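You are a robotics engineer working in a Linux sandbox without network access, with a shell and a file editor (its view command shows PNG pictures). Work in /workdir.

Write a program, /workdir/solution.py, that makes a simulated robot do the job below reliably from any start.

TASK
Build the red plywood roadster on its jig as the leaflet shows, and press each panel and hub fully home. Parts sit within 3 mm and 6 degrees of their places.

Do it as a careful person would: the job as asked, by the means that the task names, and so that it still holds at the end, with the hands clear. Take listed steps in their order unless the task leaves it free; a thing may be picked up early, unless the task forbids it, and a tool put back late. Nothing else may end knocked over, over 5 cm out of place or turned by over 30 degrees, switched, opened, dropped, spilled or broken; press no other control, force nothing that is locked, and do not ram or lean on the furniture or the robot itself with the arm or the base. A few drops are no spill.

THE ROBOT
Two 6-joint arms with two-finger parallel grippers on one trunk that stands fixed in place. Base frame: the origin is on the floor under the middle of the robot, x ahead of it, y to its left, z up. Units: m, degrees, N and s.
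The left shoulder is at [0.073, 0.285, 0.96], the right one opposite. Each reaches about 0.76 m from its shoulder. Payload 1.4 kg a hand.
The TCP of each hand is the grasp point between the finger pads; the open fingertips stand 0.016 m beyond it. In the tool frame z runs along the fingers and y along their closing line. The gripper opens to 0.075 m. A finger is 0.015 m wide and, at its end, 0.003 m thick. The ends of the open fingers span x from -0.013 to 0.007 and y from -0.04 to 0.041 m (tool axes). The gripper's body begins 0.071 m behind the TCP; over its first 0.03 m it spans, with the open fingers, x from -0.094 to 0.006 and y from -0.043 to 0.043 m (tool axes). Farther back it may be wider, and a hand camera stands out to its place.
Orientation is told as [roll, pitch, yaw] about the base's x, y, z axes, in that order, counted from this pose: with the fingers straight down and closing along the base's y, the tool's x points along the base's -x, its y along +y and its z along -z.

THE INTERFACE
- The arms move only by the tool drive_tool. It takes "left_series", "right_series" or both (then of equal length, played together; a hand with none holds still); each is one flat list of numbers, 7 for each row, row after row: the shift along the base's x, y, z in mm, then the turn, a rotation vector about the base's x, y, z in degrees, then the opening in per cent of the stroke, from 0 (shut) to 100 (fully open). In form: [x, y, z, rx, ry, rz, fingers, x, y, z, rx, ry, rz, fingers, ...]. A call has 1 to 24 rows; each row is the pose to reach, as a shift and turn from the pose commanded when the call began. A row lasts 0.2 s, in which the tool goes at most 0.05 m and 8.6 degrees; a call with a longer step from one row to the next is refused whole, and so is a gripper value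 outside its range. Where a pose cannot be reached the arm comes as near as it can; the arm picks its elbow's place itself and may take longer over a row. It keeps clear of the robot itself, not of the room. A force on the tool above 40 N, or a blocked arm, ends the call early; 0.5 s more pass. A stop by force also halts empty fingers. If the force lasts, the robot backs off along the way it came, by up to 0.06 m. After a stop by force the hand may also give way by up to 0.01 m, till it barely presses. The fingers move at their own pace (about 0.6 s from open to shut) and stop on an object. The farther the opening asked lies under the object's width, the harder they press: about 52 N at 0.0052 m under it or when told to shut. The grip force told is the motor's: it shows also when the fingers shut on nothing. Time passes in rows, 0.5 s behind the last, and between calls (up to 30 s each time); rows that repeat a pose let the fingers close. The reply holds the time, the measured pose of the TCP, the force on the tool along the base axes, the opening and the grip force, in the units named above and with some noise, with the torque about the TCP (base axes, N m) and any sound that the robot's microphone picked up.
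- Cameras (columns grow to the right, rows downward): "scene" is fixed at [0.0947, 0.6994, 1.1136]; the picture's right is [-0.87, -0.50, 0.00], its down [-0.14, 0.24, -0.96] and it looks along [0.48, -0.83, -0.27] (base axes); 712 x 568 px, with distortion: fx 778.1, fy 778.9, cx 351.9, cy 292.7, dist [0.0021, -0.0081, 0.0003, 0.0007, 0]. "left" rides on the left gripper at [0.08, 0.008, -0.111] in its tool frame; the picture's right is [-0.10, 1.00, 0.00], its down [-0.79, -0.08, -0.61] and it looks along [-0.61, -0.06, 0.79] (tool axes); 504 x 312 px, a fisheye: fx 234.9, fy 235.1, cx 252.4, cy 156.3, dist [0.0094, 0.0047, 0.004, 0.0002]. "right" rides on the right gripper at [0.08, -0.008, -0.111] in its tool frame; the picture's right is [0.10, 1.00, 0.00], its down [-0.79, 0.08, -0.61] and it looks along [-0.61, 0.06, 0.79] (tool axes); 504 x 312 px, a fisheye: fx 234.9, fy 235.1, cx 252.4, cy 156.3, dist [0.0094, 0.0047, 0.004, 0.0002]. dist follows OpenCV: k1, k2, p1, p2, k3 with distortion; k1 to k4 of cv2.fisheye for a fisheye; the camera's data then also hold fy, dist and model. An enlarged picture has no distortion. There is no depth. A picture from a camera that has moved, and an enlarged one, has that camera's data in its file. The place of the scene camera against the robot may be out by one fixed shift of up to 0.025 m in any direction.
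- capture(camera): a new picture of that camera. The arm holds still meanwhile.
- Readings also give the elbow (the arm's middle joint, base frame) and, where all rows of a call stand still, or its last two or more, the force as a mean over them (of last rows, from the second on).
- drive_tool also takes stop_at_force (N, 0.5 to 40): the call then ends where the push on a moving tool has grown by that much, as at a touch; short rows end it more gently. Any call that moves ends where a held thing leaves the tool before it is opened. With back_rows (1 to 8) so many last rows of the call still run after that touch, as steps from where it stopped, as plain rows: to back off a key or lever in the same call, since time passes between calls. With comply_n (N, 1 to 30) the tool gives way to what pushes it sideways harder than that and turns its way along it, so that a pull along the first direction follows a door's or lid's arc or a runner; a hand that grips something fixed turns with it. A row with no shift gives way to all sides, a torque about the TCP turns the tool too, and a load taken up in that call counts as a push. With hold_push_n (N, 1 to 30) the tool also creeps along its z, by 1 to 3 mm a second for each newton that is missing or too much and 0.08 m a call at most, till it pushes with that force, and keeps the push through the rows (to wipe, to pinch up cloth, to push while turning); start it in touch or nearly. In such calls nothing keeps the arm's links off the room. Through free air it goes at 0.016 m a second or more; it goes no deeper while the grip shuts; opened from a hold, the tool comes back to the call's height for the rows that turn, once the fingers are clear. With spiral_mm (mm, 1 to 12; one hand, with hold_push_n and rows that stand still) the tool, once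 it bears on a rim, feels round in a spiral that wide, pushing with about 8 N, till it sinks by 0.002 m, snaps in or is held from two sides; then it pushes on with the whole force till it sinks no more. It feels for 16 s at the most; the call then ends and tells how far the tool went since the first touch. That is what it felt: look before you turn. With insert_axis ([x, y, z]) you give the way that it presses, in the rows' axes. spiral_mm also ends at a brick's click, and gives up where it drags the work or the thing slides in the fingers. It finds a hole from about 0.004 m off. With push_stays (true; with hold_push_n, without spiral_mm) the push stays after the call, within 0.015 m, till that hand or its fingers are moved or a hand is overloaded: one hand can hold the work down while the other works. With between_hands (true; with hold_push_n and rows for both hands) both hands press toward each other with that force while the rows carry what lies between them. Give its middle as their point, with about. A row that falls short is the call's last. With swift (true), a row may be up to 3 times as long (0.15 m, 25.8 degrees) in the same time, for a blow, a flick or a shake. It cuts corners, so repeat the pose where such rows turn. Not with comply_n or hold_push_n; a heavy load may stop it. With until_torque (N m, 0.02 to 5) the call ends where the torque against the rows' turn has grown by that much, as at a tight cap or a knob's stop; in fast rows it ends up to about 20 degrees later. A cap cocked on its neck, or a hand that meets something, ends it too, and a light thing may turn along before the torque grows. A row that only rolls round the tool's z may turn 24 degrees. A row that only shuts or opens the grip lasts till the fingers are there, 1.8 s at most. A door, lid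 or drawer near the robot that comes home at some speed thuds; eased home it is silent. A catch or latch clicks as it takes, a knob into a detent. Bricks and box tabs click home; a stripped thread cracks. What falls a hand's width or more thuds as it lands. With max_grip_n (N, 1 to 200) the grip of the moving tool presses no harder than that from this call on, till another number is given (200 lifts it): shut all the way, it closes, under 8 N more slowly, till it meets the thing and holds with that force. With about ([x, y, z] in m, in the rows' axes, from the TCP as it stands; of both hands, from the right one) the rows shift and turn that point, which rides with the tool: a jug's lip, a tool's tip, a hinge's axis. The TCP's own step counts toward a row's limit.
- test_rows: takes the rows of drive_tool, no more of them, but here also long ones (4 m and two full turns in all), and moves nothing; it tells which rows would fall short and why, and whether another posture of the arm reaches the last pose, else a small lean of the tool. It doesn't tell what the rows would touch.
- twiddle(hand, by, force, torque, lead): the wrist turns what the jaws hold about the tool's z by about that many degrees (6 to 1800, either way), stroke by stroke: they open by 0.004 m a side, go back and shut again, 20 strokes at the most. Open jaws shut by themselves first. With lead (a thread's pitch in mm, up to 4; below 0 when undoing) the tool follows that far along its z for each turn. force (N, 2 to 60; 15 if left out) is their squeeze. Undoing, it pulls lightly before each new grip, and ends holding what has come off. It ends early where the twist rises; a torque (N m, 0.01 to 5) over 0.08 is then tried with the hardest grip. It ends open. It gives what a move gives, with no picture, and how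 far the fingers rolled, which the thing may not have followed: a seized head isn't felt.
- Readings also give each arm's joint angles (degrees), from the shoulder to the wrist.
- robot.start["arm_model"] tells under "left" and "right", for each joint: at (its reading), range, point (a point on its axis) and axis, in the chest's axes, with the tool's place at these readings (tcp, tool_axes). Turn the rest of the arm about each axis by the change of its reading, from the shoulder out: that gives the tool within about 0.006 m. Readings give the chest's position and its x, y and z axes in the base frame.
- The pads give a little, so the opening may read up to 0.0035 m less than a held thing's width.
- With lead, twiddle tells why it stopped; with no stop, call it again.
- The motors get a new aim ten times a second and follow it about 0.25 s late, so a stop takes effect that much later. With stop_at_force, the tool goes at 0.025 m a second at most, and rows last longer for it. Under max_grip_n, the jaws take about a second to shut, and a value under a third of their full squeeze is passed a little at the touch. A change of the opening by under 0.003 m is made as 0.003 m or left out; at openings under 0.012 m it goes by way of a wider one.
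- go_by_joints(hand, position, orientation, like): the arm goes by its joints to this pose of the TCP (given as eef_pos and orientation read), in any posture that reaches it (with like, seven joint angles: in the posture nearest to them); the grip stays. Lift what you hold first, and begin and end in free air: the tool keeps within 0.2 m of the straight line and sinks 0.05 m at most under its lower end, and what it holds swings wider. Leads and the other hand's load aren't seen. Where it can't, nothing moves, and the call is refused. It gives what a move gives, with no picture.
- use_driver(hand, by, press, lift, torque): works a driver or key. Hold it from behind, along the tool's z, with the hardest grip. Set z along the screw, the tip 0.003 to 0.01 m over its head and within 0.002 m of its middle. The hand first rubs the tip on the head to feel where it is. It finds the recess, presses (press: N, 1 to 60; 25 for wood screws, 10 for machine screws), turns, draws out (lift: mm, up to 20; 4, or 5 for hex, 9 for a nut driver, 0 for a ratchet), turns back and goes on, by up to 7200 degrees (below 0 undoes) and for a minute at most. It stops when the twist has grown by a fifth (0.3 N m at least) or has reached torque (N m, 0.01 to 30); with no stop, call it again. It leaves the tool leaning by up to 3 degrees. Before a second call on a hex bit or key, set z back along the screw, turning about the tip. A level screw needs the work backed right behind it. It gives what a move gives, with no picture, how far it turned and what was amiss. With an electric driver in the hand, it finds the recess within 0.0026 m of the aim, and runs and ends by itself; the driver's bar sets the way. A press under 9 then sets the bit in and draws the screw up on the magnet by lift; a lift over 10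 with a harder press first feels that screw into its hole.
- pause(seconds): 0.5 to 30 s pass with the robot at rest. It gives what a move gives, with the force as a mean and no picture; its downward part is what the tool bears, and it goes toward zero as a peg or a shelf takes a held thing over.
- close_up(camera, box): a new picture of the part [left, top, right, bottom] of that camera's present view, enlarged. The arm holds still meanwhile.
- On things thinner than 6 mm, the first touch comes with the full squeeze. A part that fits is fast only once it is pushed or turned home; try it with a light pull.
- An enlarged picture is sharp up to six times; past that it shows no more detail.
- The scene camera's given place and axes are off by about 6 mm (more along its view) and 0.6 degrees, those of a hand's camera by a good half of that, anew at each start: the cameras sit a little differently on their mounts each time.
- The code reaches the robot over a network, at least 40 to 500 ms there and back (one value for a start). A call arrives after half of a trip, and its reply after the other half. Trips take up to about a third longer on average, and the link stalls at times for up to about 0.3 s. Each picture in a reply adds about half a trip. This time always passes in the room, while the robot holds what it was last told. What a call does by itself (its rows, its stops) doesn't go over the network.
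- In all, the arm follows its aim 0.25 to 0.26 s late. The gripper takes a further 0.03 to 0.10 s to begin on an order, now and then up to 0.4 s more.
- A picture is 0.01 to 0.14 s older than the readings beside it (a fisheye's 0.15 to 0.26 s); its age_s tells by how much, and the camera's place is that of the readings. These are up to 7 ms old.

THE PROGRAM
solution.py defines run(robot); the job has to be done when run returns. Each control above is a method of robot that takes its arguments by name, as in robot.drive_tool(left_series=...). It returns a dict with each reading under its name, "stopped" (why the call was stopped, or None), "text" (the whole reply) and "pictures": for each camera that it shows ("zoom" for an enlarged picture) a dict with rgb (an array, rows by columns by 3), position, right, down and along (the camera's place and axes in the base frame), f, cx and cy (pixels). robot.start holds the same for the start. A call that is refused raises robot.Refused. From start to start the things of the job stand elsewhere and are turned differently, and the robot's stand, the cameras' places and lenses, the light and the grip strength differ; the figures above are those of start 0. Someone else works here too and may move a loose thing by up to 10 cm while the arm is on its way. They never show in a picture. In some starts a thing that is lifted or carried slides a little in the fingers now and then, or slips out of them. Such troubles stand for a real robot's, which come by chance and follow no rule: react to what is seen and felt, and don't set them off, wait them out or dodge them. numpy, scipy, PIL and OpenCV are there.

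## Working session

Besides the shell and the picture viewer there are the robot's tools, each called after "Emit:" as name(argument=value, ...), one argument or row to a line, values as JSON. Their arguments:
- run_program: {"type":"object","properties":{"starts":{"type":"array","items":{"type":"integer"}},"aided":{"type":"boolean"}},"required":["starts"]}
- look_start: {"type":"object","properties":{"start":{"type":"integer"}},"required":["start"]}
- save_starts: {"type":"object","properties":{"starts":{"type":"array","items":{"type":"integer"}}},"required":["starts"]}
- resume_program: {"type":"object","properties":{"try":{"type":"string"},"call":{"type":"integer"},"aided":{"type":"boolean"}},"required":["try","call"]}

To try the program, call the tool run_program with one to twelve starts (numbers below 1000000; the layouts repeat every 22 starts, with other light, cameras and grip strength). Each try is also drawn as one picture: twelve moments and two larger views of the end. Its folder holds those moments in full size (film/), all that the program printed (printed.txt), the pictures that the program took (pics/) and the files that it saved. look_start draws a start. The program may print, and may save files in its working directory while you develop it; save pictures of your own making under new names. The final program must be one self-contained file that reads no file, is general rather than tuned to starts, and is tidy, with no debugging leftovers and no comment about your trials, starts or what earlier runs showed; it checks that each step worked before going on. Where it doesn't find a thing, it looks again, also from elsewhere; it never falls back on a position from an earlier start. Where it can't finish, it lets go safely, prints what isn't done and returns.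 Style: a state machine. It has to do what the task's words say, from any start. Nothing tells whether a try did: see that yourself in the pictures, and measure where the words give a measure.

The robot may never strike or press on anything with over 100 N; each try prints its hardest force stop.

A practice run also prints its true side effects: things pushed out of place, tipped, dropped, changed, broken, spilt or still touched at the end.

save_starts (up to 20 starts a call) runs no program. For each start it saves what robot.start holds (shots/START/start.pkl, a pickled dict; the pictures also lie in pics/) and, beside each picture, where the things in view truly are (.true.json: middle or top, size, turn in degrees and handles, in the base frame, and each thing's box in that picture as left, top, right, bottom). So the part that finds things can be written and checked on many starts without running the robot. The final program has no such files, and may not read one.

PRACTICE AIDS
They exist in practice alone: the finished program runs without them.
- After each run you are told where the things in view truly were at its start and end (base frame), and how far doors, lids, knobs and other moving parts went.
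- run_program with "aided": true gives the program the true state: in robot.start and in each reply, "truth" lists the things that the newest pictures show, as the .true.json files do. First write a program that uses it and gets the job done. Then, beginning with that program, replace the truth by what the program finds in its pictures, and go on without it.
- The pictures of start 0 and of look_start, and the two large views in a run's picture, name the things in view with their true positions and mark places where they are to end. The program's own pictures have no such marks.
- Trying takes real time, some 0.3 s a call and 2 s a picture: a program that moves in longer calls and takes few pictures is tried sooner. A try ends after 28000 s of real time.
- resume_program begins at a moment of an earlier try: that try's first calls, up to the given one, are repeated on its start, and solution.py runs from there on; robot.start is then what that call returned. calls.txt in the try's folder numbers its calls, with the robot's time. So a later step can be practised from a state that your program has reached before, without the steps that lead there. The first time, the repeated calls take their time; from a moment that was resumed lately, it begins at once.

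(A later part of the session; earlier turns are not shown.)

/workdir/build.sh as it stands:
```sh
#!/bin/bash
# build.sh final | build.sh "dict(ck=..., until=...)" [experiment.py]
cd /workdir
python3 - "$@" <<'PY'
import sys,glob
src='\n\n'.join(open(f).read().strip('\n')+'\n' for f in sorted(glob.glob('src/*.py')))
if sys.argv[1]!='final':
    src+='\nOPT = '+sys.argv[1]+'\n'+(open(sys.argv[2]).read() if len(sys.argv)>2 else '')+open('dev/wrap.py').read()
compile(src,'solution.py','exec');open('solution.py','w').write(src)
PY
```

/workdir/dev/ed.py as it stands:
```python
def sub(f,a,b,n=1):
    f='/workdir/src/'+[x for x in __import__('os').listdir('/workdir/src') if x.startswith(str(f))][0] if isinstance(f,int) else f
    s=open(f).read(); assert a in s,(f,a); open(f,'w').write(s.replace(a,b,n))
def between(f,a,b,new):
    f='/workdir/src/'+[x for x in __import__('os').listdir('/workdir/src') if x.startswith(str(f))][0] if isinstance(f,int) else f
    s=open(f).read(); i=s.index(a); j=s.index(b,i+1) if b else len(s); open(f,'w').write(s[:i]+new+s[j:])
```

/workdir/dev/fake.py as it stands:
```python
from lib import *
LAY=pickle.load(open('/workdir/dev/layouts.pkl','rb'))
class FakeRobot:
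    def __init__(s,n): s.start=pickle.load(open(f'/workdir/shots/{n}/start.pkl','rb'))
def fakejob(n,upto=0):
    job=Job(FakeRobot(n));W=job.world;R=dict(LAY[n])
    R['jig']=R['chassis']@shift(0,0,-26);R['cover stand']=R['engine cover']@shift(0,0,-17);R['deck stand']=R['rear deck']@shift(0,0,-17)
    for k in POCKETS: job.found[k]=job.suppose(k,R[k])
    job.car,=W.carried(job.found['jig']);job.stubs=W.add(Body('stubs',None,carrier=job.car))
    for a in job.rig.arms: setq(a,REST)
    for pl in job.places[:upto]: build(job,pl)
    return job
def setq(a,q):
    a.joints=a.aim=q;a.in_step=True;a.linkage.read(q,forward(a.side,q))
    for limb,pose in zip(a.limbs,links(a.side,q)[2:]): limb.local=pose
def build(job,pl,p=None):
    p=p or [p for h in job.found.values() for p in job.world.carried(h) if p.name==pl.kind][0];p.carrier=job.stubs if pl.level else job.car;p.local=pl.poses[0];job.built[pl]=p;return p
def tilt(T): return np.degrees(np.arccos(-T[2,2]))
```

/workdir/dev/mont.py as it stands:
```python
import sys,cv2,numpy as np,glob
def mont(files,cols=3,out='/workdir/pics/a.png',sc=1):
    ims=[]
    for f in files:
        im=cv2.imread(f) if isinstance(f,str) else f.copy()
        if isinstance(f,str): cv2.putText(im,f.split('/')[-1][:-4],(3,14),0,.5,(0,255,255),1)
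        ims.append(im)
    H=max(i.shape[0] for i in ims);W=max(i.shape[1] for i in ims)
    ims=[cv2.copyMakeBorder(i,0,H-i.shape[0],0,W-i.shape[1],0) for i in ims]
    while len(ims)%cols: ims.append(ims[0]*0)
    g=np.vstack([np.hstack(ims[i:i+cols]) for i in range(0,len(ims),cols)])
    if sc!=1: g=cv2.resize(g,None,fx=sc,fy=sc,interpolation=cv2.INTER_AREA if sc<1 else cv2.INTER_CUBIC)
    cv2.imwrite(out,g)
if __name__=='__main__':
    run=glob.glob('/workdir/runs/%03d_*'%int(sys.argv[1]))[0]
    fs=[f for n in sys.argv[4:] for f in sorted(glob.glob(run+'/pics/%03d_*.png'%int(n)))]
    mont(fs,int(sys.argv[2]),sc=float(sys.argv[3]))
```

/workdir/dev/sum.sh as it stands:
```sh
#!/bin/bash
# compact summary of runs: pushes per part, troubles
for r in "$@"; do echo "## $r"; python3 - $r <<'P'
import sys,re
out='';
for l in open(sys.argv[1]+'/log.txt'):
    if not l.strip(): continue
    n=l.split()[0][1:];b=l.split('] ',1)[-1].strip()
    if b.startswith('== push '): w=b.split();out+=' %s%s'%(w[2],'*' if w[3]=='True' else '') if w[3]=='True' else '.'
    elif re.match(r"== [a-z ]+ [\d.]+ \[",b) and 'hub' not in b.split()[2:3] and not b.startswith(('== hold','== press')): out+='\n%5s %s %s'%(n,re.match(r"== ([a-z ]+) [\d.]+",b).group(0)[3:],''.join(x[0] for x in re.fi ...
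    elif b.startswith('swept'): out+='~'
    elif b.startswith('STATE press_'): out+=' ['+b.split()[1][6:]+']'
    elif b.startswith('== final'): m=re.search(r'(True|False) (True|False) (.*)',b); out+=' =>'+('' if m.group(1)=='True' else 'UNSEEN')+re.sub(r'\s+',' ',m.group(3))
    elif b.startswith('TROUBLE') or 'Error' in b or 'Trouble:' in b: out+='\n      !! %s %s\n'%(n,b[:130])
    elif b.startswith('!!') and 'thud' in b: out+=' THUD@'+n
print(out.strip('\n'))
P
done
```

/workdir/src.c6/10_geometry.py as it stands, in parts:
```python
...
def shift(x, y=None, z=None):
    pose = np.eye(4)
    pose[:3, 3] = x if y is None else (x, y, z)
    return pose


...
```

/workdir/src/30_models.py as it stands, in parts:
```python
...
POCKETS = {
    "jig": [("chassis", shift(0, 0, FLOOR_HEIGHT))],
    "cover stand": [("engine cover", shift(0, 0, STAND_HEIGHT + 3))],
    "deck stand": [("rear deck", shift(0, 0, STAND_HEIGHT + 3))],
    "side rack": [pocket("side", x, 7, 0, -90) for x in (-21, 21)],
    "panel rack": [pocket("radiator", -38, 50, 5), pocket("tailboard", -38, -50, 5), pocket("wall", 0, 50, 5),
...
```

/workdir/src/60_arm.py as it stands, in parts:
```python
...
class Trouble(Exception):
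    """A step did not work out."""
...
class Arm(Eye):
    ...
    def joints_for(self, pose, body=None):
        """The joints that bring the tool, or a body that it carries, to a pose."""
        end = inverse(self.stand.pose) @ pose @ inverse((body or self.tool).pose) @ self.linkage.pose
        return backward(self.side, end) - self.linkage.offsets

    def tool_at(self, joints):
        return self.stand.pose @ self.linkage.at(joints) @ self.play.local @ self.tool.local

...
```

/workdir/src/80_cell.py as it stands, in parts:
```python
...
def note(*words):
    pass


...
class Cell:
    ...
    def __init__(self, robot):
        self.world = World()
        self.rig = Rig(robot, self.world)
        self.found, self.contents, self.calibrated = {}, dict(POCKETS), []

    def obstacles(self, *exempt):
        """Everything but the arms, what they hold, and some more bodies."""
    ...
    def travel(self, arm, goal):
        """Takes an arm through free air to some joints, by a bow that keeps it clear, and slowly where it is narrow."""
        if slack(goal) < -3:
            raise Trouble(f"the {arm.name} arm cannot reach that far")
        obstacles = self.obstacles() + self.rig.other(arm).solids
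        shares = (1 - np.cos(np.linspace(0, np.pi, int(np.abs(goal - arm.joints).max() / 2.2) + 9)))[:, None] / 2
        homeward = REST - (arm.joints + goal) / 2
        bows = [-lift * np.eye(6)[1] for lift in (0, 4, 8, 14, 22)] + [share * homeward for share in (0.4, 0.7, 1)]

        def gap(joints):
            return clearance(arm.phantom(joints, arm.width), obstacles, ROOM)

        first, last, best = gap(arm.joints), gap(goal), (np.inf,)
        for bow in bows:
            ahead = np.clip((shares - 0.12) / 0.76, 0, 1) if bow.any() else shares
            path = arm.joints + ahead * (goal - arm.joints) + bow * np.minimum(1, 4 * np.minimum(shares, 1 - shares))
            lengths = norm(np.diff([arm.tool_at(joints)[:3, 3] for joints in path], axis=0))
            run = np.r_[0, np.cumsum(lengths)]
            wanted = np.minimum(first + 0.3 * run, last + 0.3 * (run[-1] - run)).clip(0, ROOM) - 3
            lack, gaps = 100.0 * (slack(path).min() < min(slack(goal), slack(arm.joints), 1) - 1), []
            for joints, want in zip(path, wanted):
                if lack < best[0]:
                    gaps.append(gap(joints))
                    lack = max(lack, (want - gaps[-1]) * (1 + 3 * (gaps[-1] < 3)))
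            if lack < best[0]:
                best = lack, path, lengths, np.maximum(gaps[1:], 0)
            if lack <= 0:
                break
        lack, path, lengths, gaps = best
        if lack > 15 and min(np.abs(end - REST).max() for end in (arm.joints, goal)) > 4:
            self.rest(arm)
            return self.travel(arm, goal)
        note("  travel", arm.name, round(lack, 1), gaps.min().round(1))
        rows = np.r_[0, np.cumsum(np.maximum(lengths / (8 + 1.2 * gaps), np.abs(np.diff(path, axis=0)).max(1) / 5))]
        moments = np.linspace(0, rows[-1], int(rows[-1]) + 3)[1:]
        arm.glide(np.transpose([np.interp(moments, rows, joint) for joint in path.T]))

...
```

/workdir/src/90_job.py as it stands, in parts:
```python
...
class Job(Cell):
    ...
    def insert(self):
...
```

```bash
cd /workdir/dev; python3 - <<'E'
from ed import *
sub(80,'''        bows = [-lift * np.eye(6)[1] for lift in (0, 4, 8, 14, 22)] + [share * homeward for share in (0.4, 0.7, 1)]
''','''        bows = [-lift * np.eye(6)[1] for lift in (0, 4, 8, 14, 22)] + [share * homeward for share in (0.4, 0.7, 1)]
        bows += [np.nan_to_num(arm.joints_for(arm.tool_at(end) @ shift(0, 0, -back)) - end)
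                 for end in (goal, arm.joints) for back in (40, 90)]
''')
sub(80,'''        for bow in bows:
''','''        for number in range(80):
            bow = bows[number] if number < len(bows) else best[1] + self.random.normal(0, (8, 8, 12, 15, 15, 20))
''')
sub(80,'''                best = lack, path, lengths, np.maximum(gaps[1:], 0)
            if lack <= 0:
                break
        lack, path, lengths, gaps = best
''','''                best = lack, bow, path, lengths, np.maximum(gaps[1:], 0)
            if best[0] <= 0.1 * max(number - len(bows), 0):
                break
        lack, _, path, lengths, gaps = best
''')
sub(80,'''        note("  travel"''','''        if lack > 25:
            raise Trouble(f"the {arm.name} arm finds no free way")
        note("  travel"''')
sub(80,'''        self.found, self.contents, self.calibrated = {}, dict(POCKETS), []
''','''        self.found, self.contents, self.calibrated = {}, dict(POCKETS), []
        self.random = np.random.default_rng(0)
''')
E
(python3 sim.py 2 16 > /tmp/a.txt 2>&1 & python3 sim.py 19 17 > /tmp/b.txt 2>&1; wait); cat /tmp/a.txt /tmp/b.txt | cut -c1-130
```

```text
layout 2 [558. 100.]
    left side choose | == left side 20.2 ['left', 'right', 'right']
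    right side choose | == right side 19.1 ['left', 'right', 'right']
    rear deck choose | == rear deck 44.3 ['right', 'left', 'right', 'left', 'left']
The roadster is built.
    48s
layout 16 [508. -99.]
    left side choose | == left side 16.8 ['left', 'right', 'right']
    right side choose | == right side 36.5 ['left', 'right', 'left', 'left']
The roadster is built.
    40s
layout 19 [ 558. -101.]
    left side choose | == left side 21.9 ['left', 'right', 'right']
    right side choose | == right side 34.2 ['left', 'right', 'left', 'left']
    engine cover choose | == engine cover 9.6 ['right', 'right']
The roadster is built.
    43s
layout 17 [458.  48.]
The roadster is built.
    36s
```

```bash
cd /workdir; cp -r src src.c8; ./build.sh "dict()"; df -h /workdir | tail -1; du -sh runs
```

```text
/dev/vda        252G  3.4G   78G   5% /
1.9G	runs
```

Emit:
run_program(
  starts=[0,2,3,7,12,16],
)

```text
start 0: the program ran to its end; ended at 1806 s after 889 calls; force stops 0; side effects: none; picture: runs/034_start0/film.png
truly, at the start (base frame, m): black road wheel middle [0.416, -0.23, 0.775], turned -89.0 degrees; black road wheel middle [0.417, -0.32, 0.775], turned -89.0 degrees; black road wheel middle [0.458, -0.229, 0.775], turned -89.0 degrees; black road wheel middle [0.459, -0.319, 0.775], turned -89.0 degrees; red body side middle [0.579, 0.184, 0.767], turned -164.0 degrees; red body side middle [0.619, 0.196, 0.767], turned -164.0 degrees; black radiator middle [0.416, 0.25, 0.775], turned -98.0 degrees; red tailboard middle [0.403, 0.151, 0.775], turned -98.0 degrees; pale cross wall middle [0.454, 0.244, 0.775], turned -98.0 degrees; pale cross wall middle [0.44, 0.145, 0.775], turned -98.0 degrees; big windscreen middle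 [0.491, 0.189, 0.791], turned -98.0 degrees; striped engine cover middle [0.678, -0.229, 0.757], turned -111.0 degrees; red rear deck middle [0.543, -0.265, 0.757], turned -67.0 degrees; pale hub middle [0.374, -0.186, 0.76], turned 91.0 degrees; pale hub middle [0.374, -0.246, 0.76], turned 91.0 degrees; pale hub middle [0.375, -0.306, 0.76], turned 91.0 degrees
truly, at the end (base frame, m): black road wheel middle [0.416, -0.23, 0.775], turned -89.0 degrees; black road wheel middle [0.417, -0.32, 0.775], turned -89.0 degrees; black road wheel middle [0.458, -0.229, 0.775], turned -89.0 degrees; black road wheel middle [0.459, -0.319, 0.775], turned -89.0 degrees; red body side middle [0.514, -0.017, 0.786], turned -90.0 degrees; red body side middle [0.514, -0.083, 0.786], turned -90.0 degrees; black radiator middle [0.405, -0.05, 0.789], turned -90.0 degrees; red tailboard middle [0.611, -0.051, 0.789], turned -90.0 degrees; pale cross wall middle [0.472, -0.05, 0.789], turned -90.0 degrees; pale cross wall middle [0.554, -0.05, 0.789], turned -90.0 degrees; big windscreen middle [0.49, 0.189, 0.791], turned -98.0 degrees; striped engine cover middle [0.764, -0.27, 0.752], turned -138.0 degrees; red rear deck middle [0.584, -0.051, 0.813], turned -90.0 degrees; pale hub middle [0.374, -0.186, 0.76], turned 91.0 degrees; pale hub middle [0.374, -0.246, 0.76], turned 91.0 degrees; pale hub middle [0.375, -0.306, 0.76], turned 91.0 degrees
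Setback in pick: the fingers missed the engine cover
Setback in search: the engine cover is nowhere to be seen
Setback in search: the engine cover is nowhere to be seen
Setback in search: the engine cover is nowhere to be seen
Setback in search: the engine cover is nowhere to be seen
Setback in search: the engine cover is nowhere to be seen
Setback in search: the engine cover is nowhere to be seen
Setback in search: the engine cover is nowhere to be seen
Not done: engine cover, windscreen, rear left wheel, rear right wheel, front left wheel, front right wheel, re
calls 889 real 2142 sim 1805.7

start 2: the program ran to its end; ended at 1077 s after 515 calls; force stops 0; side effects: big side is still touched; picture: runs/034_start2/film.png
truly, at the start (base frame, m): black road wheel middle [0.484, -0.094, 0.775], turned -96.0 degrees; black road wheel middle [0.474, -0.184, 0.775], turned -96.0 degrees; black road wheel middle [0.525, -0.099, 0.775], turned -96.0 degrees; black road wheel middle [0.516, -0.188, 0.775], turned -96.0 degrees; red body side middle [0.649, 0.36, 0.767], turned -174.0 degrees; red body side middle [0.691, 0.364, 0.767], turned -174.0 degrees; black radiator middle [0.44, 0.461, 0.775], turned -89.0 degrees; red tailboard middle [0.443, 0.361, 0.775], turned -89.0 degrees; pale cross wall middle [0.478, 0.462, 0.775], turned -89.0 degrees; pale cross wall middle [0.48, 0.362, 0.775], turned -89.0 degrees; big windscreen middle [0.524, 0.413, 0.791], turned -89.0 degrees; striped engine cover middle [0.671, -0.082, 0.757], turned -127.0 degrees; red rear deck middle [0.74, -0.218, 0.757], turned -113.0 degrees; pale hub middle [0.447, -0.045, 0.76], turned 84.0 degrees; pale hub middle [0.44, -0.105, 0.76], turned 84.0 degrees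; pale hub middle [0.434, -0.165, 0.76], turned 84.0 degrees
truly, at the end (base frame, m): black road wheel middle [0.484, -0.094, 0.775], turned -96.0 degrees; black road wheel middle [0.474, -0.184, 0.775], turned -96.0 degrees; black road wheel middle [0.525, -0.099, 0.775], turned -96.0 degrees; black road wheel middle [0.516, -0.188, 0.775], turned -96.0 degrees; red body side middle [0.381, -0.373, 1.185], turned -180.0 degrees; red body side middle [0.691, 0.364, 0.767], turned -173.0 degrees; black radiator middle [0.44, 0.461, 0.775], turned -89.0 degrees; red tailboard middle [0.443, 0.361, 0.775], turned -89.0 degrees; pale cross wall middle [0.478, 0.462, 0.775], turned -89.0 degrees; pale cross wall middle [0.48, 0.362, 0.775], turned -89.0 degrees; big windscreen middle [0.524, 0.413, 0.791], turned -89.0 degrees; striped engine cover middle [0.671, -0.082, 0.757], turned -127.0 degrees; red rear deck middle [0.74, -0.218, 0.757], turned -113.0 degrees; pale hub middle [0.447, -0.045, 0.76], turned 84.0 degrees; pale hub middle [0.44, -0.105, 0.76], turned 84.0 degrees; pale hub middle [0.434, -0.165, 0.76], turned 84.0 degrees
Setback in hand_over: the right arm stopped: time: 90.0
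Setback in search: the side is nowhere to be seen
Setback in search: the side is nowhere to be seen
Setback in search: the side is nowhere to be seen
Setback in search: the side is nowhere to be seen
Setback in search: the side is nowhere to be seen
Setback in search: the side is nowhere to be seen
Setback in search: the side is nowhere to be seen
Not done: left side, right side, rear wall, front wall, tailboard, radiator, rear deck, engine cover, windscre
calls 515 real 1599 sim 1077.1

start 3: the program ran to its end; ended at 1754 s after 1255 calls; force stops 0; side effects: none; picture: runs/034_start3/film.png
truly, at the start (base frame, m): black road wheel middle [0.39, -0.28, 0.775], turned -100.0 degrees; black road wheel middle [0.375, -0.368, 0.775], turned -100.0 degrees; black road wheel middle [0.432, -0.286, 0.775], turned -100.0 degrees; black road wheel middle [0.417, -0.375, 0.775], turned -100.0 degrees; red body side middle [0.539, 0.185, 0.767], turned -154.0 degrees; red body side middle [0.577, 0.204, 0.767], turned -154.0 degrees; black radiator middle [0.352, 0.206, 0.775], turned -100.0 degrees; red tailboard middle [0.335, 0.108, 0.775], turned -100.0 degrees; pale cross wall middle [0.39, 0.2, 0.775], turned -100.0 degrees; pale cross wall middle [0.372, 0.101, 0.775], turned -100.0 degrees; big windscreen middle [0.425, 0.143, 0.791], turned -100.0 degrees; striped engine cover middle [0.523, -0.329, 0.757], turned -109.0 degrees; red rear deck middle [0.607, -0.444, 0.757], turned -116.0 degrees; pale hub middle [0.356, -0.228, 0.76], turned 80.0 degrees; pale hub middle [0.346, -0.287, 0.76], turned 80.0 degrees; pale hub middle [0.336, -0.347, 0.76], turned 80.0 degrees
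truly, at the end (base frame, m): black road wheel middle [0.526, -0.151, 0.773], turned 178.0 degrees; black road wheel middle [0.53, -0.053, 0.774], turned -6.0 degrees; black road wheel middle [0.39, -0.05, 0.773], turned 178.0 degrees; black road wheel middle [0.386, -0.146, 0.773], turned -1.0 degrees; red body side middle [0.466, -0.067, 0.786], turned -92.0 degrees; red body side middle [0.464, -0.133, 0.786], turned -92.0 degrees; black radiator middle [0.355, -0.096, 0.789], turned -92.0 degrees; red tailboard middle [0.561, -0.104, 0.789], turned -92.0 degrees; pale cross wall middle [0.422, -0.099, 0.789], turned -92.0 degrees; pale cross wall middle [0.504, -0.102, 0.789], turned -92.0 degrees; big windscreen middle [0.45, -0.1, 0.805], turned -92.0 degrees; striped engine cover middle [0.389, -0.098, 0.813], turned -92.0 degrees; red rear deck middle [0.534, -0.103, 0.813], turned -92.0 degrees; pale hub middle [0.505, -0.035, 0.753], turned 172.0 degrees; pale hub middle [0.348, -0.287, 0.76], turned 80.0 degrees; pale hub middle [0.337, -0.346, 0.76], turned 80.0 degrees
Setback in regrasp: the hub is not where it was
Setback in search: the hub is nowhere to be seen
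Setback in search: the hub is nowhere to be seen
Setback in search: the hub is nowhere to be seen
Setback in search: the hub is nowhere to be seen
Setback in search: the hub is nowhere to be seen
Setback in search: the hub is nowhere to be seen
Setback in search: the hub is nowhere to be seen
Not done: rear left hub, rear right hub, front left hub, front right hub
calls 1255 real 1974 sim 1753.8

start 7: the program ran to its end; ended at 2236 s after 1517 calls; force stops 0; side effects: none; picture: runs/034_start7/film.png
truly, at the start (base frame, m): black road wheel middle [0.459, -0.204, 0.775], turned -90.0 degrees; black road wheel middle [0.458, -0.294, 0.775], turned -90.0 degrees; black road wheel middle [0.501, -0.204, 0.775], turned -90.0 degrees; black road wheel middle [0.5, -0.294, 0.775], turned -90.0 degrees; red body side middle [0.667, 0.244, 0.767], turned -177.0 degrees; red body side middle [0.709, 0.246, 0.767], turned -177.0 degrees; black radiator middle [0.434, 0.265, 0.775], turned -84.0 degrees; red tailboard middle [0.445, 0.166, 0.775], turned -84.0 degrees; pale cross wall middle [0.472, 0.27, 0.775], turned -84.0 degrees; pale cross wall middle [0.482, 0.17, 0.775], turned -84.0 degrees; big windscreen middle [0.522, 0.225, 0.791], turned -84.0 degrees; striped engine cover middle [0.601, -0.169, 0.757], turned -66.0 degrees; red rear deck middle [0.647, -0.345, 0.757], turned -68.0 degrees; pale hub middle [0.417, -0.159, 0.76], turned 90.0 degrees; pale hub middle [0.417, -0.219, 0.76], turned 90.0 degrees; pale hub middle [0.416, -0.279, 0.76], turned 90.0 degrees
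truly, at the end (base frame, m): black road wheel middle [0.63, 0.044, 0.773], turned -2.0 degrees; black road wheel middle [0.627, -0.05, 0.773], turned -2.0 degrees; black road wheel middle [0.486, -0.045, 0.773], turned 176.0 degrees; black road wheel middle [0.49, 0.05, 0.773], turned -2.0 degrees; red body side middle [0.564, -0.033, 0.786], turned -92.0 degrees; red body side middle [0.566, 0.033, 0.786], turned -92.0 degrees; black radiator middle [0.455, 0.004, 0.789], turned -92.0 degrees; red tailboard middle [0.661, -0.004, 0.789], turned -92.0 degrees; pale cross wall middle [0.522, 0.001, 0.789], turned -92.0 degrees; pale cross wall middle [0.604, -0.002, 0.789], turned -92.0 degrees; big windscreen middle [0.55, 0.0, 0.805], turned -92.0 degrees; striped engine cover middle [0.489, 0.002, 0.813], turned -92.0 degrees; red rear deck middle [0.634, -0.003, 0.813], turned -92.0 degrees; pale hub middle [0.63, 0.051, 0.774], turned 178.0 degrees; pale hub middle [0.626, -0.057, 0.774], turned 178.0 degrees; pale hub middle [0.486, -0.052, 0.774], turned -2.0 degrees
Setback in hand_over: the right arm stopped: time: 293.5
Setback in insert: the windscreen does not go in
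Setback in insert: the rear right hub does not go in
The roadster is built.
calls 1517 real 2639 sim 2236.1

start 12: the program ran to its end; ended at 1660 s after 876 calls; force stops 0; side effects: big chassis was pushed out of place; big side is still touched; picture: runs/034_start12/film.png
truly, at the start (base frame, m): black road wheel middle [0.437, -0.156, 0.775], turned -88.0 degrees; black road wheel middle [0.44, -0.246, 0.775], turned -88.0 degrees; black road wheel middle [0.479, -0.155, 0.775], turned -88.0 degrees; black road wheel middle [0.482, -0.245, 0.775], turned -88.0 degrees; red body side middle [0.554, 0.191, 0.767], turned 179.0 degrees; red body side middle [0.596, 0.19, 0.767], turned 179.0 degrees; black radiator middle [0.365, 0.356, 0.775], turned -87.0 degrees; red tailboard middle [0.37, 0.256, 0.775], turned -87.0 degrees; pale cross wall middle [0.403, 0.358, 0.775], turned -87.0 degrees; pale cross wall middle [0.408, 0.258, 0.775], turned -87.0 degrees; big windscreen middle [0.45, 0.31, 0.791], turned -87.0 degrees; striped engine cover middle [0.604, -0.158, 0.757], turned -98.0 degrees; red rear deck middle [0.604, -0.327, 0.757], turned -87.0 degrees; pale hub middle [0.393, -0.113, 0.76], turned 92.0 degrees; pale hub middle [0.395, -0.173, 0.76], turned 92.0 degrees; pale hub middle [0.397, -0.233, 0.76], turned 92.0 degrees
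truly, at the end (base frame, m): black road wheel middle [0.437, -0.156, 0.775], turned -88.0 degrees; black road wheel middle [0.44, -0.246, 0.775], turned -88.0 degrees; black road wheel middle [0.479, -0.155, 0.775], turned -88.0 degrees; black road wheel middle [0.482, -0.245, 0.775], turned -88.0 degrees; red body side middle [0.314, 0.329, 1.167], turned 2.0 degrees; red body side middle [0.38, 0.331, 1.174], turned 2.0 degrees; black radiator middle [0.372, 0.359, 0.776], turned -88.0 degrees; red tailboard middle [0.376, 0.26, 0.775], turned -88.0 degrees; pale cross wall middle [0.409, 0.361, 0.776], turned -88.0 degrees; pale cross wall middle [0.412, 0.26, 0.776], turned -88.0 degrees; big windscreen middle [0.458, 0.312, 0.791], turned -88.0 degrees; striped engine cover middle [0.604, -0.158, 0.757], turned -98.0 degrees; red rear deck middle [0.604, -0.327, 0.757], turned -87.0 degrees; pale hub middle [0.393, -0.113, 0.76], turned 92.0 degrees; pale hub middle [0.395, -0.173, 0.76], turned 92.0 degrees; pale hub middle [0.397, -0.233, 0.76], turned 92.0 degrees
Setback in offer: the left side is out of sight
Setback in search: the side is nowhere to be seen
Setback in search: the side is nowhere to be seen
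Setback in search: the side is nowhere to be seen
Setback in search: the side is nowhere to be seen
Setback in pick: the side is not where it was
Setback in pick: the fingers missed the wall
Setback in survey: not found: panel rack
Setback in survey: not found: panel rack
Setback in survey: not found: panel rack
Setback in survey: not found: panel rack
Setback in survey: not found: panel rack
Setback in survey: not found: panel rack
Setback in survey: not found: panel rack
Not done: rear wall, front wall, tailboard, radiator, rear deck, engine cover, windscreen, rear left wheel, re
calls 876 real 2201 sim 1658.2

start 16: the program ran to its end; ended at 2038 s after 1347 calls; force stops 0; side effects: none; picture: runs/034_start16/film.png
truly, at the start (base frame, m): black road wheel middle [0.443, -0.346, 0.775], turned -95.0 degrees; black road wheel middle [0.435, -0.436, 0.775], turned -95.0 degrees; black road wheel middle [0.484, -0.35, 0.775], turned -95.0 degrees; black road wheel middle [0.477, -0.44, 0.775], turned -95.0 degrees; red body side middle [0.605, 0.164, 0.767], turned 177.0 degrees; red body side middle [0.647, 0.162, 0.767], turned 177.0 degrees; black radiator middle [0.396, 0.243, 0.775], turned -90.0 degrees; red tailboard middle [0.396, 0.143, 0.775], turned -90.0 degrees; pale cross wall middle [0.434, 0.243, 0.775], turned -90.0 degrees; pale cross wall middle [0.434, 0.143, 0.775], turned -90.0 degrees; big windscreen middle [0.479, 0.193, 0.791], turned -90.0 degrees; striped engine cover middle [0.585, -0.223, 0.757], turned -110.0 degrees; red rear deck middle [0.588, -0.327, 0.757], turned -80.0 degrees; pale hub middle [0.404, -0.298, 0.76], turned 85.0 degrees; pale hub middle [0.399, -0.358, 0.76], turned 85.0 degrees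; pale hub middle [0.395, -0.418, 0.76], turned 85.0 degrees
truly, at the end (base frame, m): black road wheel middle [0.577, -0.05, 0.773], turned -178.0 degrees; black road wheel middle [0.579, -0.145, 0.773], turned 1.0 degrees; black road wheel middle [0.436, -0.056, 0.773], turned -178.0 degrees; black road wheel middle [0.44, -0.15, 0.773], turned 2.0 degrees; red body side middle [0.514, -0.067, 0.786], turned -88.0 degrees; red body side middle [0.516, -0.133, 0.786], turned -88.0 degrees; black radiator middle [0.405, -0.104, 0.789], turned -88.0 degrees; red tailboard middle [0.611, -0.096, 0.789], turned -88.0 degrees; pale cross wall middle [0.472, -0.101, 0.789], turned -88.0 degrees; pale cross wall middle [0.554, -0.098, 0.789], turned -88.0 degrees; big windscreen middle [0.5, -0.1, 0.805], turned -88.0 degrees; striped engine cover middle [0.439, -0.102, 0.813], turned -88.0 degrees; red rear deck middle [0.584, -0.097, 0.813], turned -88.0 degrees; pale hub middle [0.405, -0.299, 0.76], turned -94.0 degrees; pale hub middle [0.4, -0.359, 0.76], turned -94.0 degrees; pale hub middle [0.58, -0.155, 0.774], turned -88.0 degrees
Setback in offer: the rear left hub is out of sight
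Setback in insert: the rear right hub does not go in
The rear right hub does not snap home.
Not done: rear right hub, front left hub, front right hub
calls 1347 real 2323 sim 2038.0
```

```bash
cd /workdir
sed -i "s/elif b.startswith('STATE press_'): out+=' \['+b.split()\[1\]\[6:\]+'\]'/elif b.startswith('== again'): out+=' [again '+b.split()[2][0]+']'/" dev/sum.sh; dev/sum.sh runs/034_start7 runs/034_start16 runs/034_start3 | cut -c1-220 | grep -v "nowhere" | grep -v '^$'
```

```text
## runs/034_start7
   36 left side 21.70 lrr.... =>[ 0.4 -0. 1.4 -0.1 0.7 -0. ] [again l]. 20* =>[ 0. 0.1 -0. 0.1 0. 0. ]
  155 right side 34.60 lrll
      !! 178 TROUBLE Setback in hand_over: the right arm stopped: time: 293.5
~ 14* =>[ 0. -0. 0. 0. 0. -0.]
  269 rear wall 5.30 ll~~~~~ 14* =>[-0. -0. -0. 0. 0. -0.]
  356 front wall 3.60 ll 14* =>[-0. 0. -0. 0.1 0.1 -0.1]
  407 tailboard 7.20 rr~ 14* =>[ 0. -0. -0. 0. 0. 0.]
  473 radiator 3.10 ll 14* =>[ 0. 0. 0. 0.1 -0. -0.1]
  522 rear deck 5.90 rr~ 14* =>[-0. 0. 0.1 0. 0. -0. ]
  582 engine cover 3.40 rr. 20* =>[ 0. -0. 0.1 0. -0. -0.1]
  628 windscreen 4.00 ll~~~~~~~~~
      !! 705 TROUBLE Setback in insert: the windscreen does not go in
~~~~. 20* =>[ 0. -0. -0. -0. 0. 0.1]
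  765 rear left wheel 8.00 ll =>[ 0.8 0.1 1.1 -1. -0.5 1. ]
  824 rear right wheel 4.50 rr~ =>[ 0.2 0. -0.6 -0.1 1.1 -0.2]
  887 front left wheel 4.10 rr =>[-0.2 0.2 -0.4 -0.7 0.6 -0.9]
  943 front right wheel 3.40 rr =>[-0.2 -0.1 -0.9 0.1 4.2 0.1]
 1001 rear left hub 7.00 ll~ =>[ -0.3 4.4 -0.3 -12.9 0.5 -1.4] [again l].... =>[ 0.1 4.1 -0.3 -11.9 -0.7 0.3] [again l]..... =>[ 0. 3.7 -0.2 -9.8 2.7 0.1] [again l]. 20* =>[-0. 0. 0.1 0.1 -0. 0.1]
 1167 rear right hub 7.30 rr~~~~~~~~
      !! 1230 TROUBLE Setback in insert: the rear right hub does not go in
~~ =>[ 0.1 -4.5 -0.5 2. 0.1 0.9] [again r].. 26* =>[ 0. -0. -0.1 -0.1 -0. -0. ]
 1302 front left hub 7.00 rr =>[-0.7 3.8 -0.6 -8.4 -0.1 2.8] [again l]. 20* =>[ 0. 0. -0. -0. -0. 0.]
 1389 front right hub 5.60 rr~~ =>[ 0.1 -3.7 -0.4 1.3 0. 1.4] [again r].... =>[ 0. -3.6 0.3 -0.2 0.1 1.3] [again r]... 32* =>[ 0.2 -0. 0. -0. 0. 0. ]
## runs/034_start16
   30 left side 16.80 lrr.... =>[ 0.3 -0. 1.2 0.2 0.7 0. ] [again l] 14* =>[0. 0. 0. 0. 0. 0.1]
  140 right side 36.60 lrll~.... =>[ 0.1 0. 1.2 0.2 0.7 -0.1] [again r]. 20* =>[-0. -0.1 0. -0.1 -0. -0. ]
  280 rear wall 4.60 rr 14* =>[-0. -0. -0. 0. 0.1 -0. ]
  340 front wall 5.30 ll~ 14* =>[-0. 0. 0. 0. 0.1 -0.1]
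  414 tailboard 4.50 rr~~ 14* =>[ 0. -0. -0. 0. -0. -0.1]
  489 radiator 4.00 ll~. 20* =>[ 0. 0. -0. 0.1 0. -0.1]
  551 rear deck 3.50 rr 14* =>[ 0. 0. 0.1 0. 0. -0. ]
  603 engine cover 3.20 rr. 20* =>[-0. 0.1 0.1 0. -0. 0.1]
  656 windscreen 5.60 ll. 20* =>[-0. -0.1 -0.1 0. 0. 0. ]
  725 rear left wheel 4.30 rr~ =>[ 0.6 -0. -1.2 0.1 1. 0. ]
  783 rear right wheel 3.30 rr~ =>[-0.2 0.1 -0.9 0. -1.3 -0. ]
  835 front left wheel 3.30 rr~ =>[-0.1 0. -0.8 -0.2 -0. -0.1]
  889 front right wheel 3.20 rr =>[-0.3 -0.2 -0.9 0.1 -0.6 -0.1]
  934 rear left hub 6.70 rr
      !! 964 TROUBLE Setback in offer: the rear left hub is out of sight
 =>[-0.2 5.2 -0.1 -2.5 1.9 -0.4] [again l]. 20* =>[ 0. 0.2 0. 0. -0. -0. ]
 1025 rear right hub 5.90 rr~~~~~~~~
      !! 1096 TROUBLE Setback in insert: the rear right hub does not go in
~~~~~ =>[ 0.3 -4.6 -0.7 11.2 0.4 2. ] [again r].... =>[ 0.2 -4.2 -0.5 11.9 1.5 0.7] [again r]..... =>[ 0.4 -5.3 0.1 -0.2 -0.3 -4.4] [again r]...... =>[-0.1 -4.9 -0.4 1.1 -0.8 -2.2] [again r]...... =>[ 0. -4.9 -0.2 1. 0.1
## runs/034_start3
   33 left side 3.90 ll =>[-0. 0.1 -0. 0.1 -0. 0. ]
   80 right side 5.60 ll.. 26* =>[-0. -0. -0. -0. 0. -0.]
  138 rear wall 3.50 rr~ 14* =>[-0. 0. -0. -0. 0. -0.1]
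  196 front wall 4.30 ll. 20* =>[-0. -0. -0. -0. 0. -0.]
  264 tailboard 3.70 rr~. 20* =>[ 0. 0. 0. -0. -0. -0.]
  328 radiator 3.80 ll 14* =>[ 0. 0. -0. -0. -0. -0.1]
  377 rear deck 3.40 rr 14* =>[-0. -0. 0.1 -0. 0. 0. ]
  430 engine cover 2.90 rr. 20* =>[-0. -0. 0.1 -0. -0. -0. ]
  482 windscreen 4.80 ll~ 14* =>[-0. 0. -0. 0. 0. -0.]
  552 rear left wheel 3.40 rr~ =>[-0.1 -0. -0.9 -0.3 -0.5 -0.1]
  613 rear right wheel 3.00 rr =>[ 0. -0.1 -0.4 0. 4.9 -0. ]
  667 front left wheel 3.10 rr =>[-0.4 0.1 -0.9 0.1 1. -0. ]
  721 front right wheel 3.00 rr~ =>[-0.4 0. -0.4 0.1 0.4 0. ]
  775 rear left hub 6.50 rr~ =>[-1.6 -1.1 -0.4 6.8 -1.6 -4.2] [again l]
      !! 833 TROUBLE Setback in regrasp: the hub is not where it was
 =>UNSEEN[-1.6 -1.1 -0.4 6.8 -1.6 -4.2]
```

View /workdir/runs/034_start7/film.png

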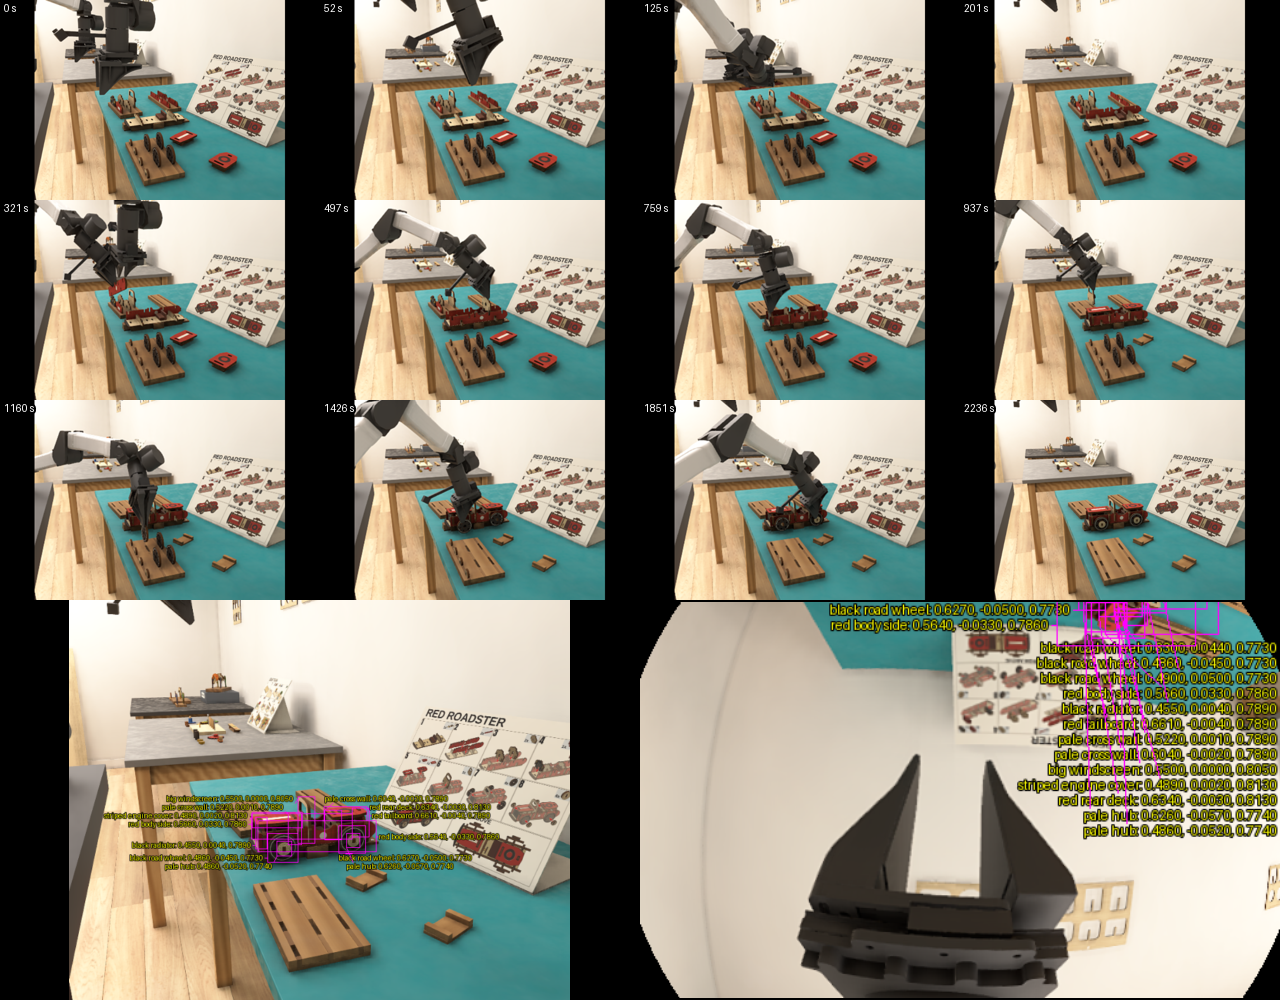

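```bash
cd /workdir; grep -n "STATE\|TROUBLE\|==" runs/034_start0/log.txt | sed -n '/engine cover/,$p' | head -14; awk '/== engine cover/{f=1} f{print; if(++n>46) exit}' runs/034_start0/log.txt | cut -c1-170
```

```text
587:[452 639s] == engine cover 4.80 ['right', 'right']
588:[452 639s] STATE pick engine cover t=620
602:[465 651s] == width 0.00 54.50 [-2.88  0.55 -0.33  0.2   0.94  0.1 ]
603:[465 651s] TROUBLE Setback in pick: the fingers missed the engine cover
604:[465 651s] STATE recover engine cover t=640
605:[468 655s] STATE search engine cover t=647
991:[536 875s] TROUBLE Setback in search: the engine cover is nowhere to be seen
992:[536 875s] STATE recover engine cover t=789
993:[536 875s] STATE search engine cover t=789
1349:[592 1130s] TROUBLE Setback in search: the engine cover is nowhere to be seen
1350:[592 1130s] STATE recover engine cover t=964
1351:[592 1130s] STATE search engine cover t=964
1707:[651 1369s] TROUBLE Setback in search: the engine cover is nowhere to be seen
1708:[651 1369s] STATE recover engine cover t=1134
[452 639s] == engine cover 4.80 ['right', 'right']
[452 639s] STATE pick engine cover t=620
[454 640s]   travel right 0.00 27.20
[456 643s]   see cover stand F q0.80 s165 m2  [ 0.1 -1.6  0.6 -0.1 -0.  -0. ]
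[456 643s]   see engine cover F q0.78 s152 m0  [ 0.1 -0.  -0.  -0.  -0.  -0. ]
[457 644s]   see cover stand S q0.91 s227 m0  [-0. -0. -0.  0.  0.  0.]
[457 644s]   see engine cover S q0.91 s228 m0  [-0.  0.  0.  0. -0.  0.]
[458 644s]   see cover stand Z q0.92 s515 m4  [ 0.4 -0.1  0.1 -0.2 -0.2 -0. ]
[458 644s]   see engine cover Z q0.92 s514 m0  [ 0.  0. -0. -0. -0. -0.]
[461 647s]   servo r [-0.8 -0.2 -4.3  0.   0.3 -0. ] -> [ 1.  -1.4  1.4  0.  -0.2 -0.1] n 2
[463 649s]   see cover stand S q0.93 s111 m0  [0. 0. 0. 0. 0. 0.]
[463 649s]   see engine cover S q0.93 s110 m0  [ 0. -0.  0.  0.  0.  0.]
[464 650s]   see cover stand Z q0.86 s439 m2  [ 0.2  0.9  0.1 -0.1 -0.1  0.1]
[464 650s]   see engine cover Z q0.86 s438 m0  [ 0.  0. -0. -0. -0.  0.]
[464 650s]   servo r [ 0.8 -0.4 -0.5 -0.  -0.5 -0. ] -> [ 0.8 -0.4 -0.5 -0.  -0.5 -0. ] n 0
[465 651s] == width 0.00 54.50 [-2.88  0.55 -0.33  0.2   0.94  0.1 ]
[465 651s] TROUBLE Setback in pick: the fingers missed the engine cover
[465 651s] STATE recover engine cover t=640
[468 655s] STATE search engine cover t=647
[468 655s]   travel left 0.00 30.00
[471 658s]   see jig F q0.72 s100 m1  [ 1.2  0.7 -1.9  0.2  0.   0.1]
[471 658s]   see wheel rack F q0.78 s67 m0  [ 0.4 -0.2  0.2 -0.   0.   0.1]
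[471 658s]   see deck stand F q0.75 s26 m0  [ 1.1 -0.8  0.1 -0.  -0.  -0.1]
[471 658s]   see panel rack F q0.82 s163 m0  [-0.4  0.1 -0.3 -0.  -0.1  0.1]
[471 658s]   see side rack F q0.96 s92 m0  [ 0.4  0.9 -0.1 -0.   0.  -0. ]
[471 658s]   see cover stand F q0.24 s17 m1 BAD [ 0.1  0.2 -0.8  0.1  0.1  0. ]
[471 658s]   travel right 0.00 30.00
[474 662s]   see jig F q0.69 s108 m1  [-1.7  0.3 -0.9 -0.   0.2  0. ]
[474 662s]   see wheel rack F q0.75 s247 m1  [ 0.1  0.1 -0.6  0.1 -0.1 -0. ]
[474 662s]   see deck stand F q0.91 s32 m2  [-1.3  0.6 -0.1  0.   0.   0. ]
[474 663s]   see panel rack F q0.89 s87 m0  [ 0.4 -0.1  0.1  0.  -0.   0. ]
[474 663s]   see side rack F q0.90 s40 m4  [-0.5  0.1 -1.1 -0.1  0.2  0.1]
[474 663s]   see cover stand F q0.01 s10 m0 BAD [ 0. -0. -0.  0.  0. -0.]
[478 670s]   see engine cover Z q0.12 s277 m5 BAD [ 0.3 -4.3 -1.3  3.4  9.7  4.4]
[478 670s]   see engine cover Z q0.24 s271 m5 BAD [ 0.   4.3 -2.3 -2.1 10.1 -4. ]
[478 671s]   see engine cover S q0.17 s645 m3 BAD [ 4.3  4.1 -1.2  3.6  1.9 -1.2]
[478 671s]   see engine cover Z q0.12 s277 m5 BAD [ 0.3 -4.3 -1.3  3.4  9.7  4.4]
[478 671s]   see engine cover Z q0.24 s271 m5 BAD [ 0.   4.3 -2.3 -2.1 10.1 -4. ]
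[478 672s]   see engine cover S q0.17 s645 m3 BAD [ 4.3  4.1 -1.2  3.6  1.9 -1.2]
[478 672s]   confirm 0.17 [727.72 -73.97 771.58] [0.3  0.31 0.9 ]
[478 672s]   see engine cover Z q0.12 s246 m5 BAD [ 1.7 -8.4 -1.4  1.4  2.7  1.7]
[478 672s]   see engine cover Z q0.18 s279 m0 BAD [-0.9  0.5 -0.2  1.5  2.4  0.7]
[478 673s]   see engine cover S q0.18 s549 m3 BAD [ 0.5 -4.4  1.   1.1 -1.2 -7.8]
[478 673s]   see engine cover Z q0.12 s246 m5 BAD [ 1.7 -8.4 -1.4  1.4  2.7  1.7]
[478 673s]   see engine cover Z q0.18 s279 m0 BAD [-0.9  0.5 -0.2  1.5  2.4  0.7]
[478 674s]   see engine cover S q0.18 s549 m3 BAD [ 0.5 -4.4  1.   1.1 -1.2 -7.8]
[478 674s]   confirm 0.16 [729.77 -77.31 770.06] [-0.36  0.29 -0.89]
```

```bash
cd /workdir/dev; cat mv.py | head -20; python3 mv.py 034_start0 3 0.7 456 463 464 471 474 475; ls ../runs/034_start0/pics | sed -n '1,4p'; ls ../runs/034_start0/film; grep -n "^46[0-9]" ../runs/034_start0/calls.txt | cut -c1-200
```

```text
# mv.py run cols scale n n n ... : montage of overlays
import sys,glob,os
from mont import mont
r=glob.glob('/workdir/runs/%s*'%sys.argv[1])[0]
mont([f for f in [r+'/v%04d.jpg'%int(n) for n in sys.argv[4:]] if os.path.exists(f)],int(sys.argv[2]),'/tmp/m.png',float(sys.argv[3]))
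000_left.json
000_left.png
000_right.json
000_right.png
00_0s.png
01_78s.png
02_208s.png
03_406s.png
04_659s.png
05_932s.png
06_1134s.png
07_1390s.png
08_1486s.png
09_1586s.png
10_1713s.png
11_1806s.png
460:460 632.6 s drive_tool
461:461 634.1 s drive_tool
462:462 636.8 s drive_tool
463:463 636.9 s close_up
464:464 637.3 s close_up
465:465 639.9 s drive_tool
466:466 641.5 s drive_tool
467:467 644.1 s drive_tool
468:468 646.8 s drive_tool
469:469 650.3 s drive_tool
```

View /tmp/m.png

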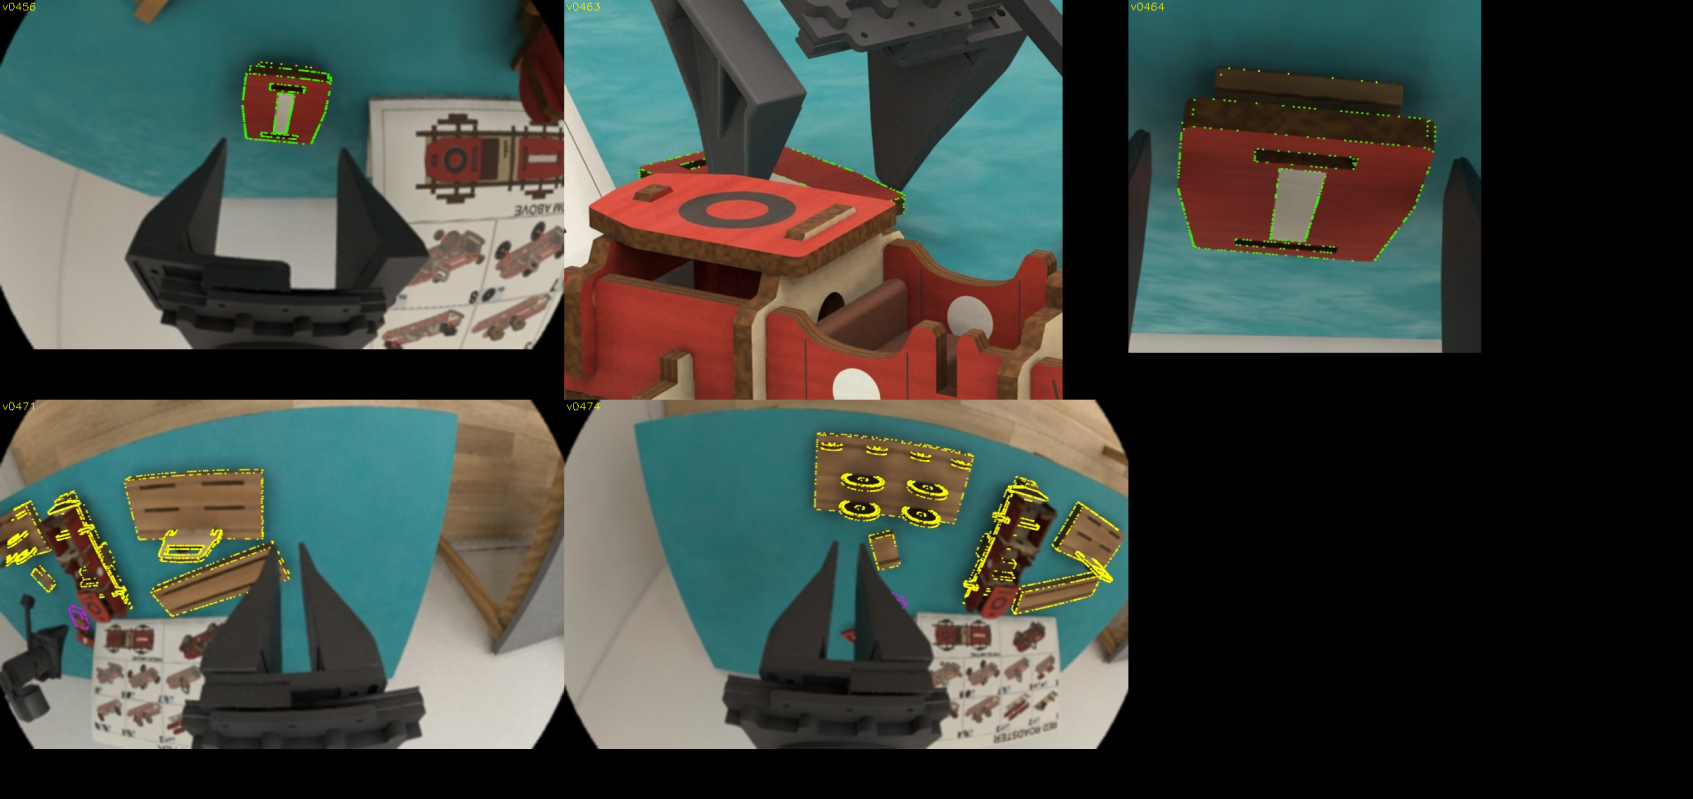

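```bash
cd /workdir/runs/034_start0; ls pics | grep -v json | sed -n '/^46/,/^49/p' | head -30 | tr '\n' ' '; python3 - <<'E'
import sys;sys.path.insert(0,'/workdir/dev')
from mont import mont
mont(['film/03_406s.png','film/11_1806s.png'],2,'/tmp/m.png',1.2)
E
sed -n '595,612p' log.txt | grep -n '!!'
```

```text
461_right.png 462_zoom.png 463_zoom.png 465_zoom.png 466_zoom.png 469_zoom.png 470_zoom.png 475_zoom.png 476_zoom.png 482_zoom.png 483_zoom.png 485_zoom.png 486_zoom.png 493_zoom.png 
```

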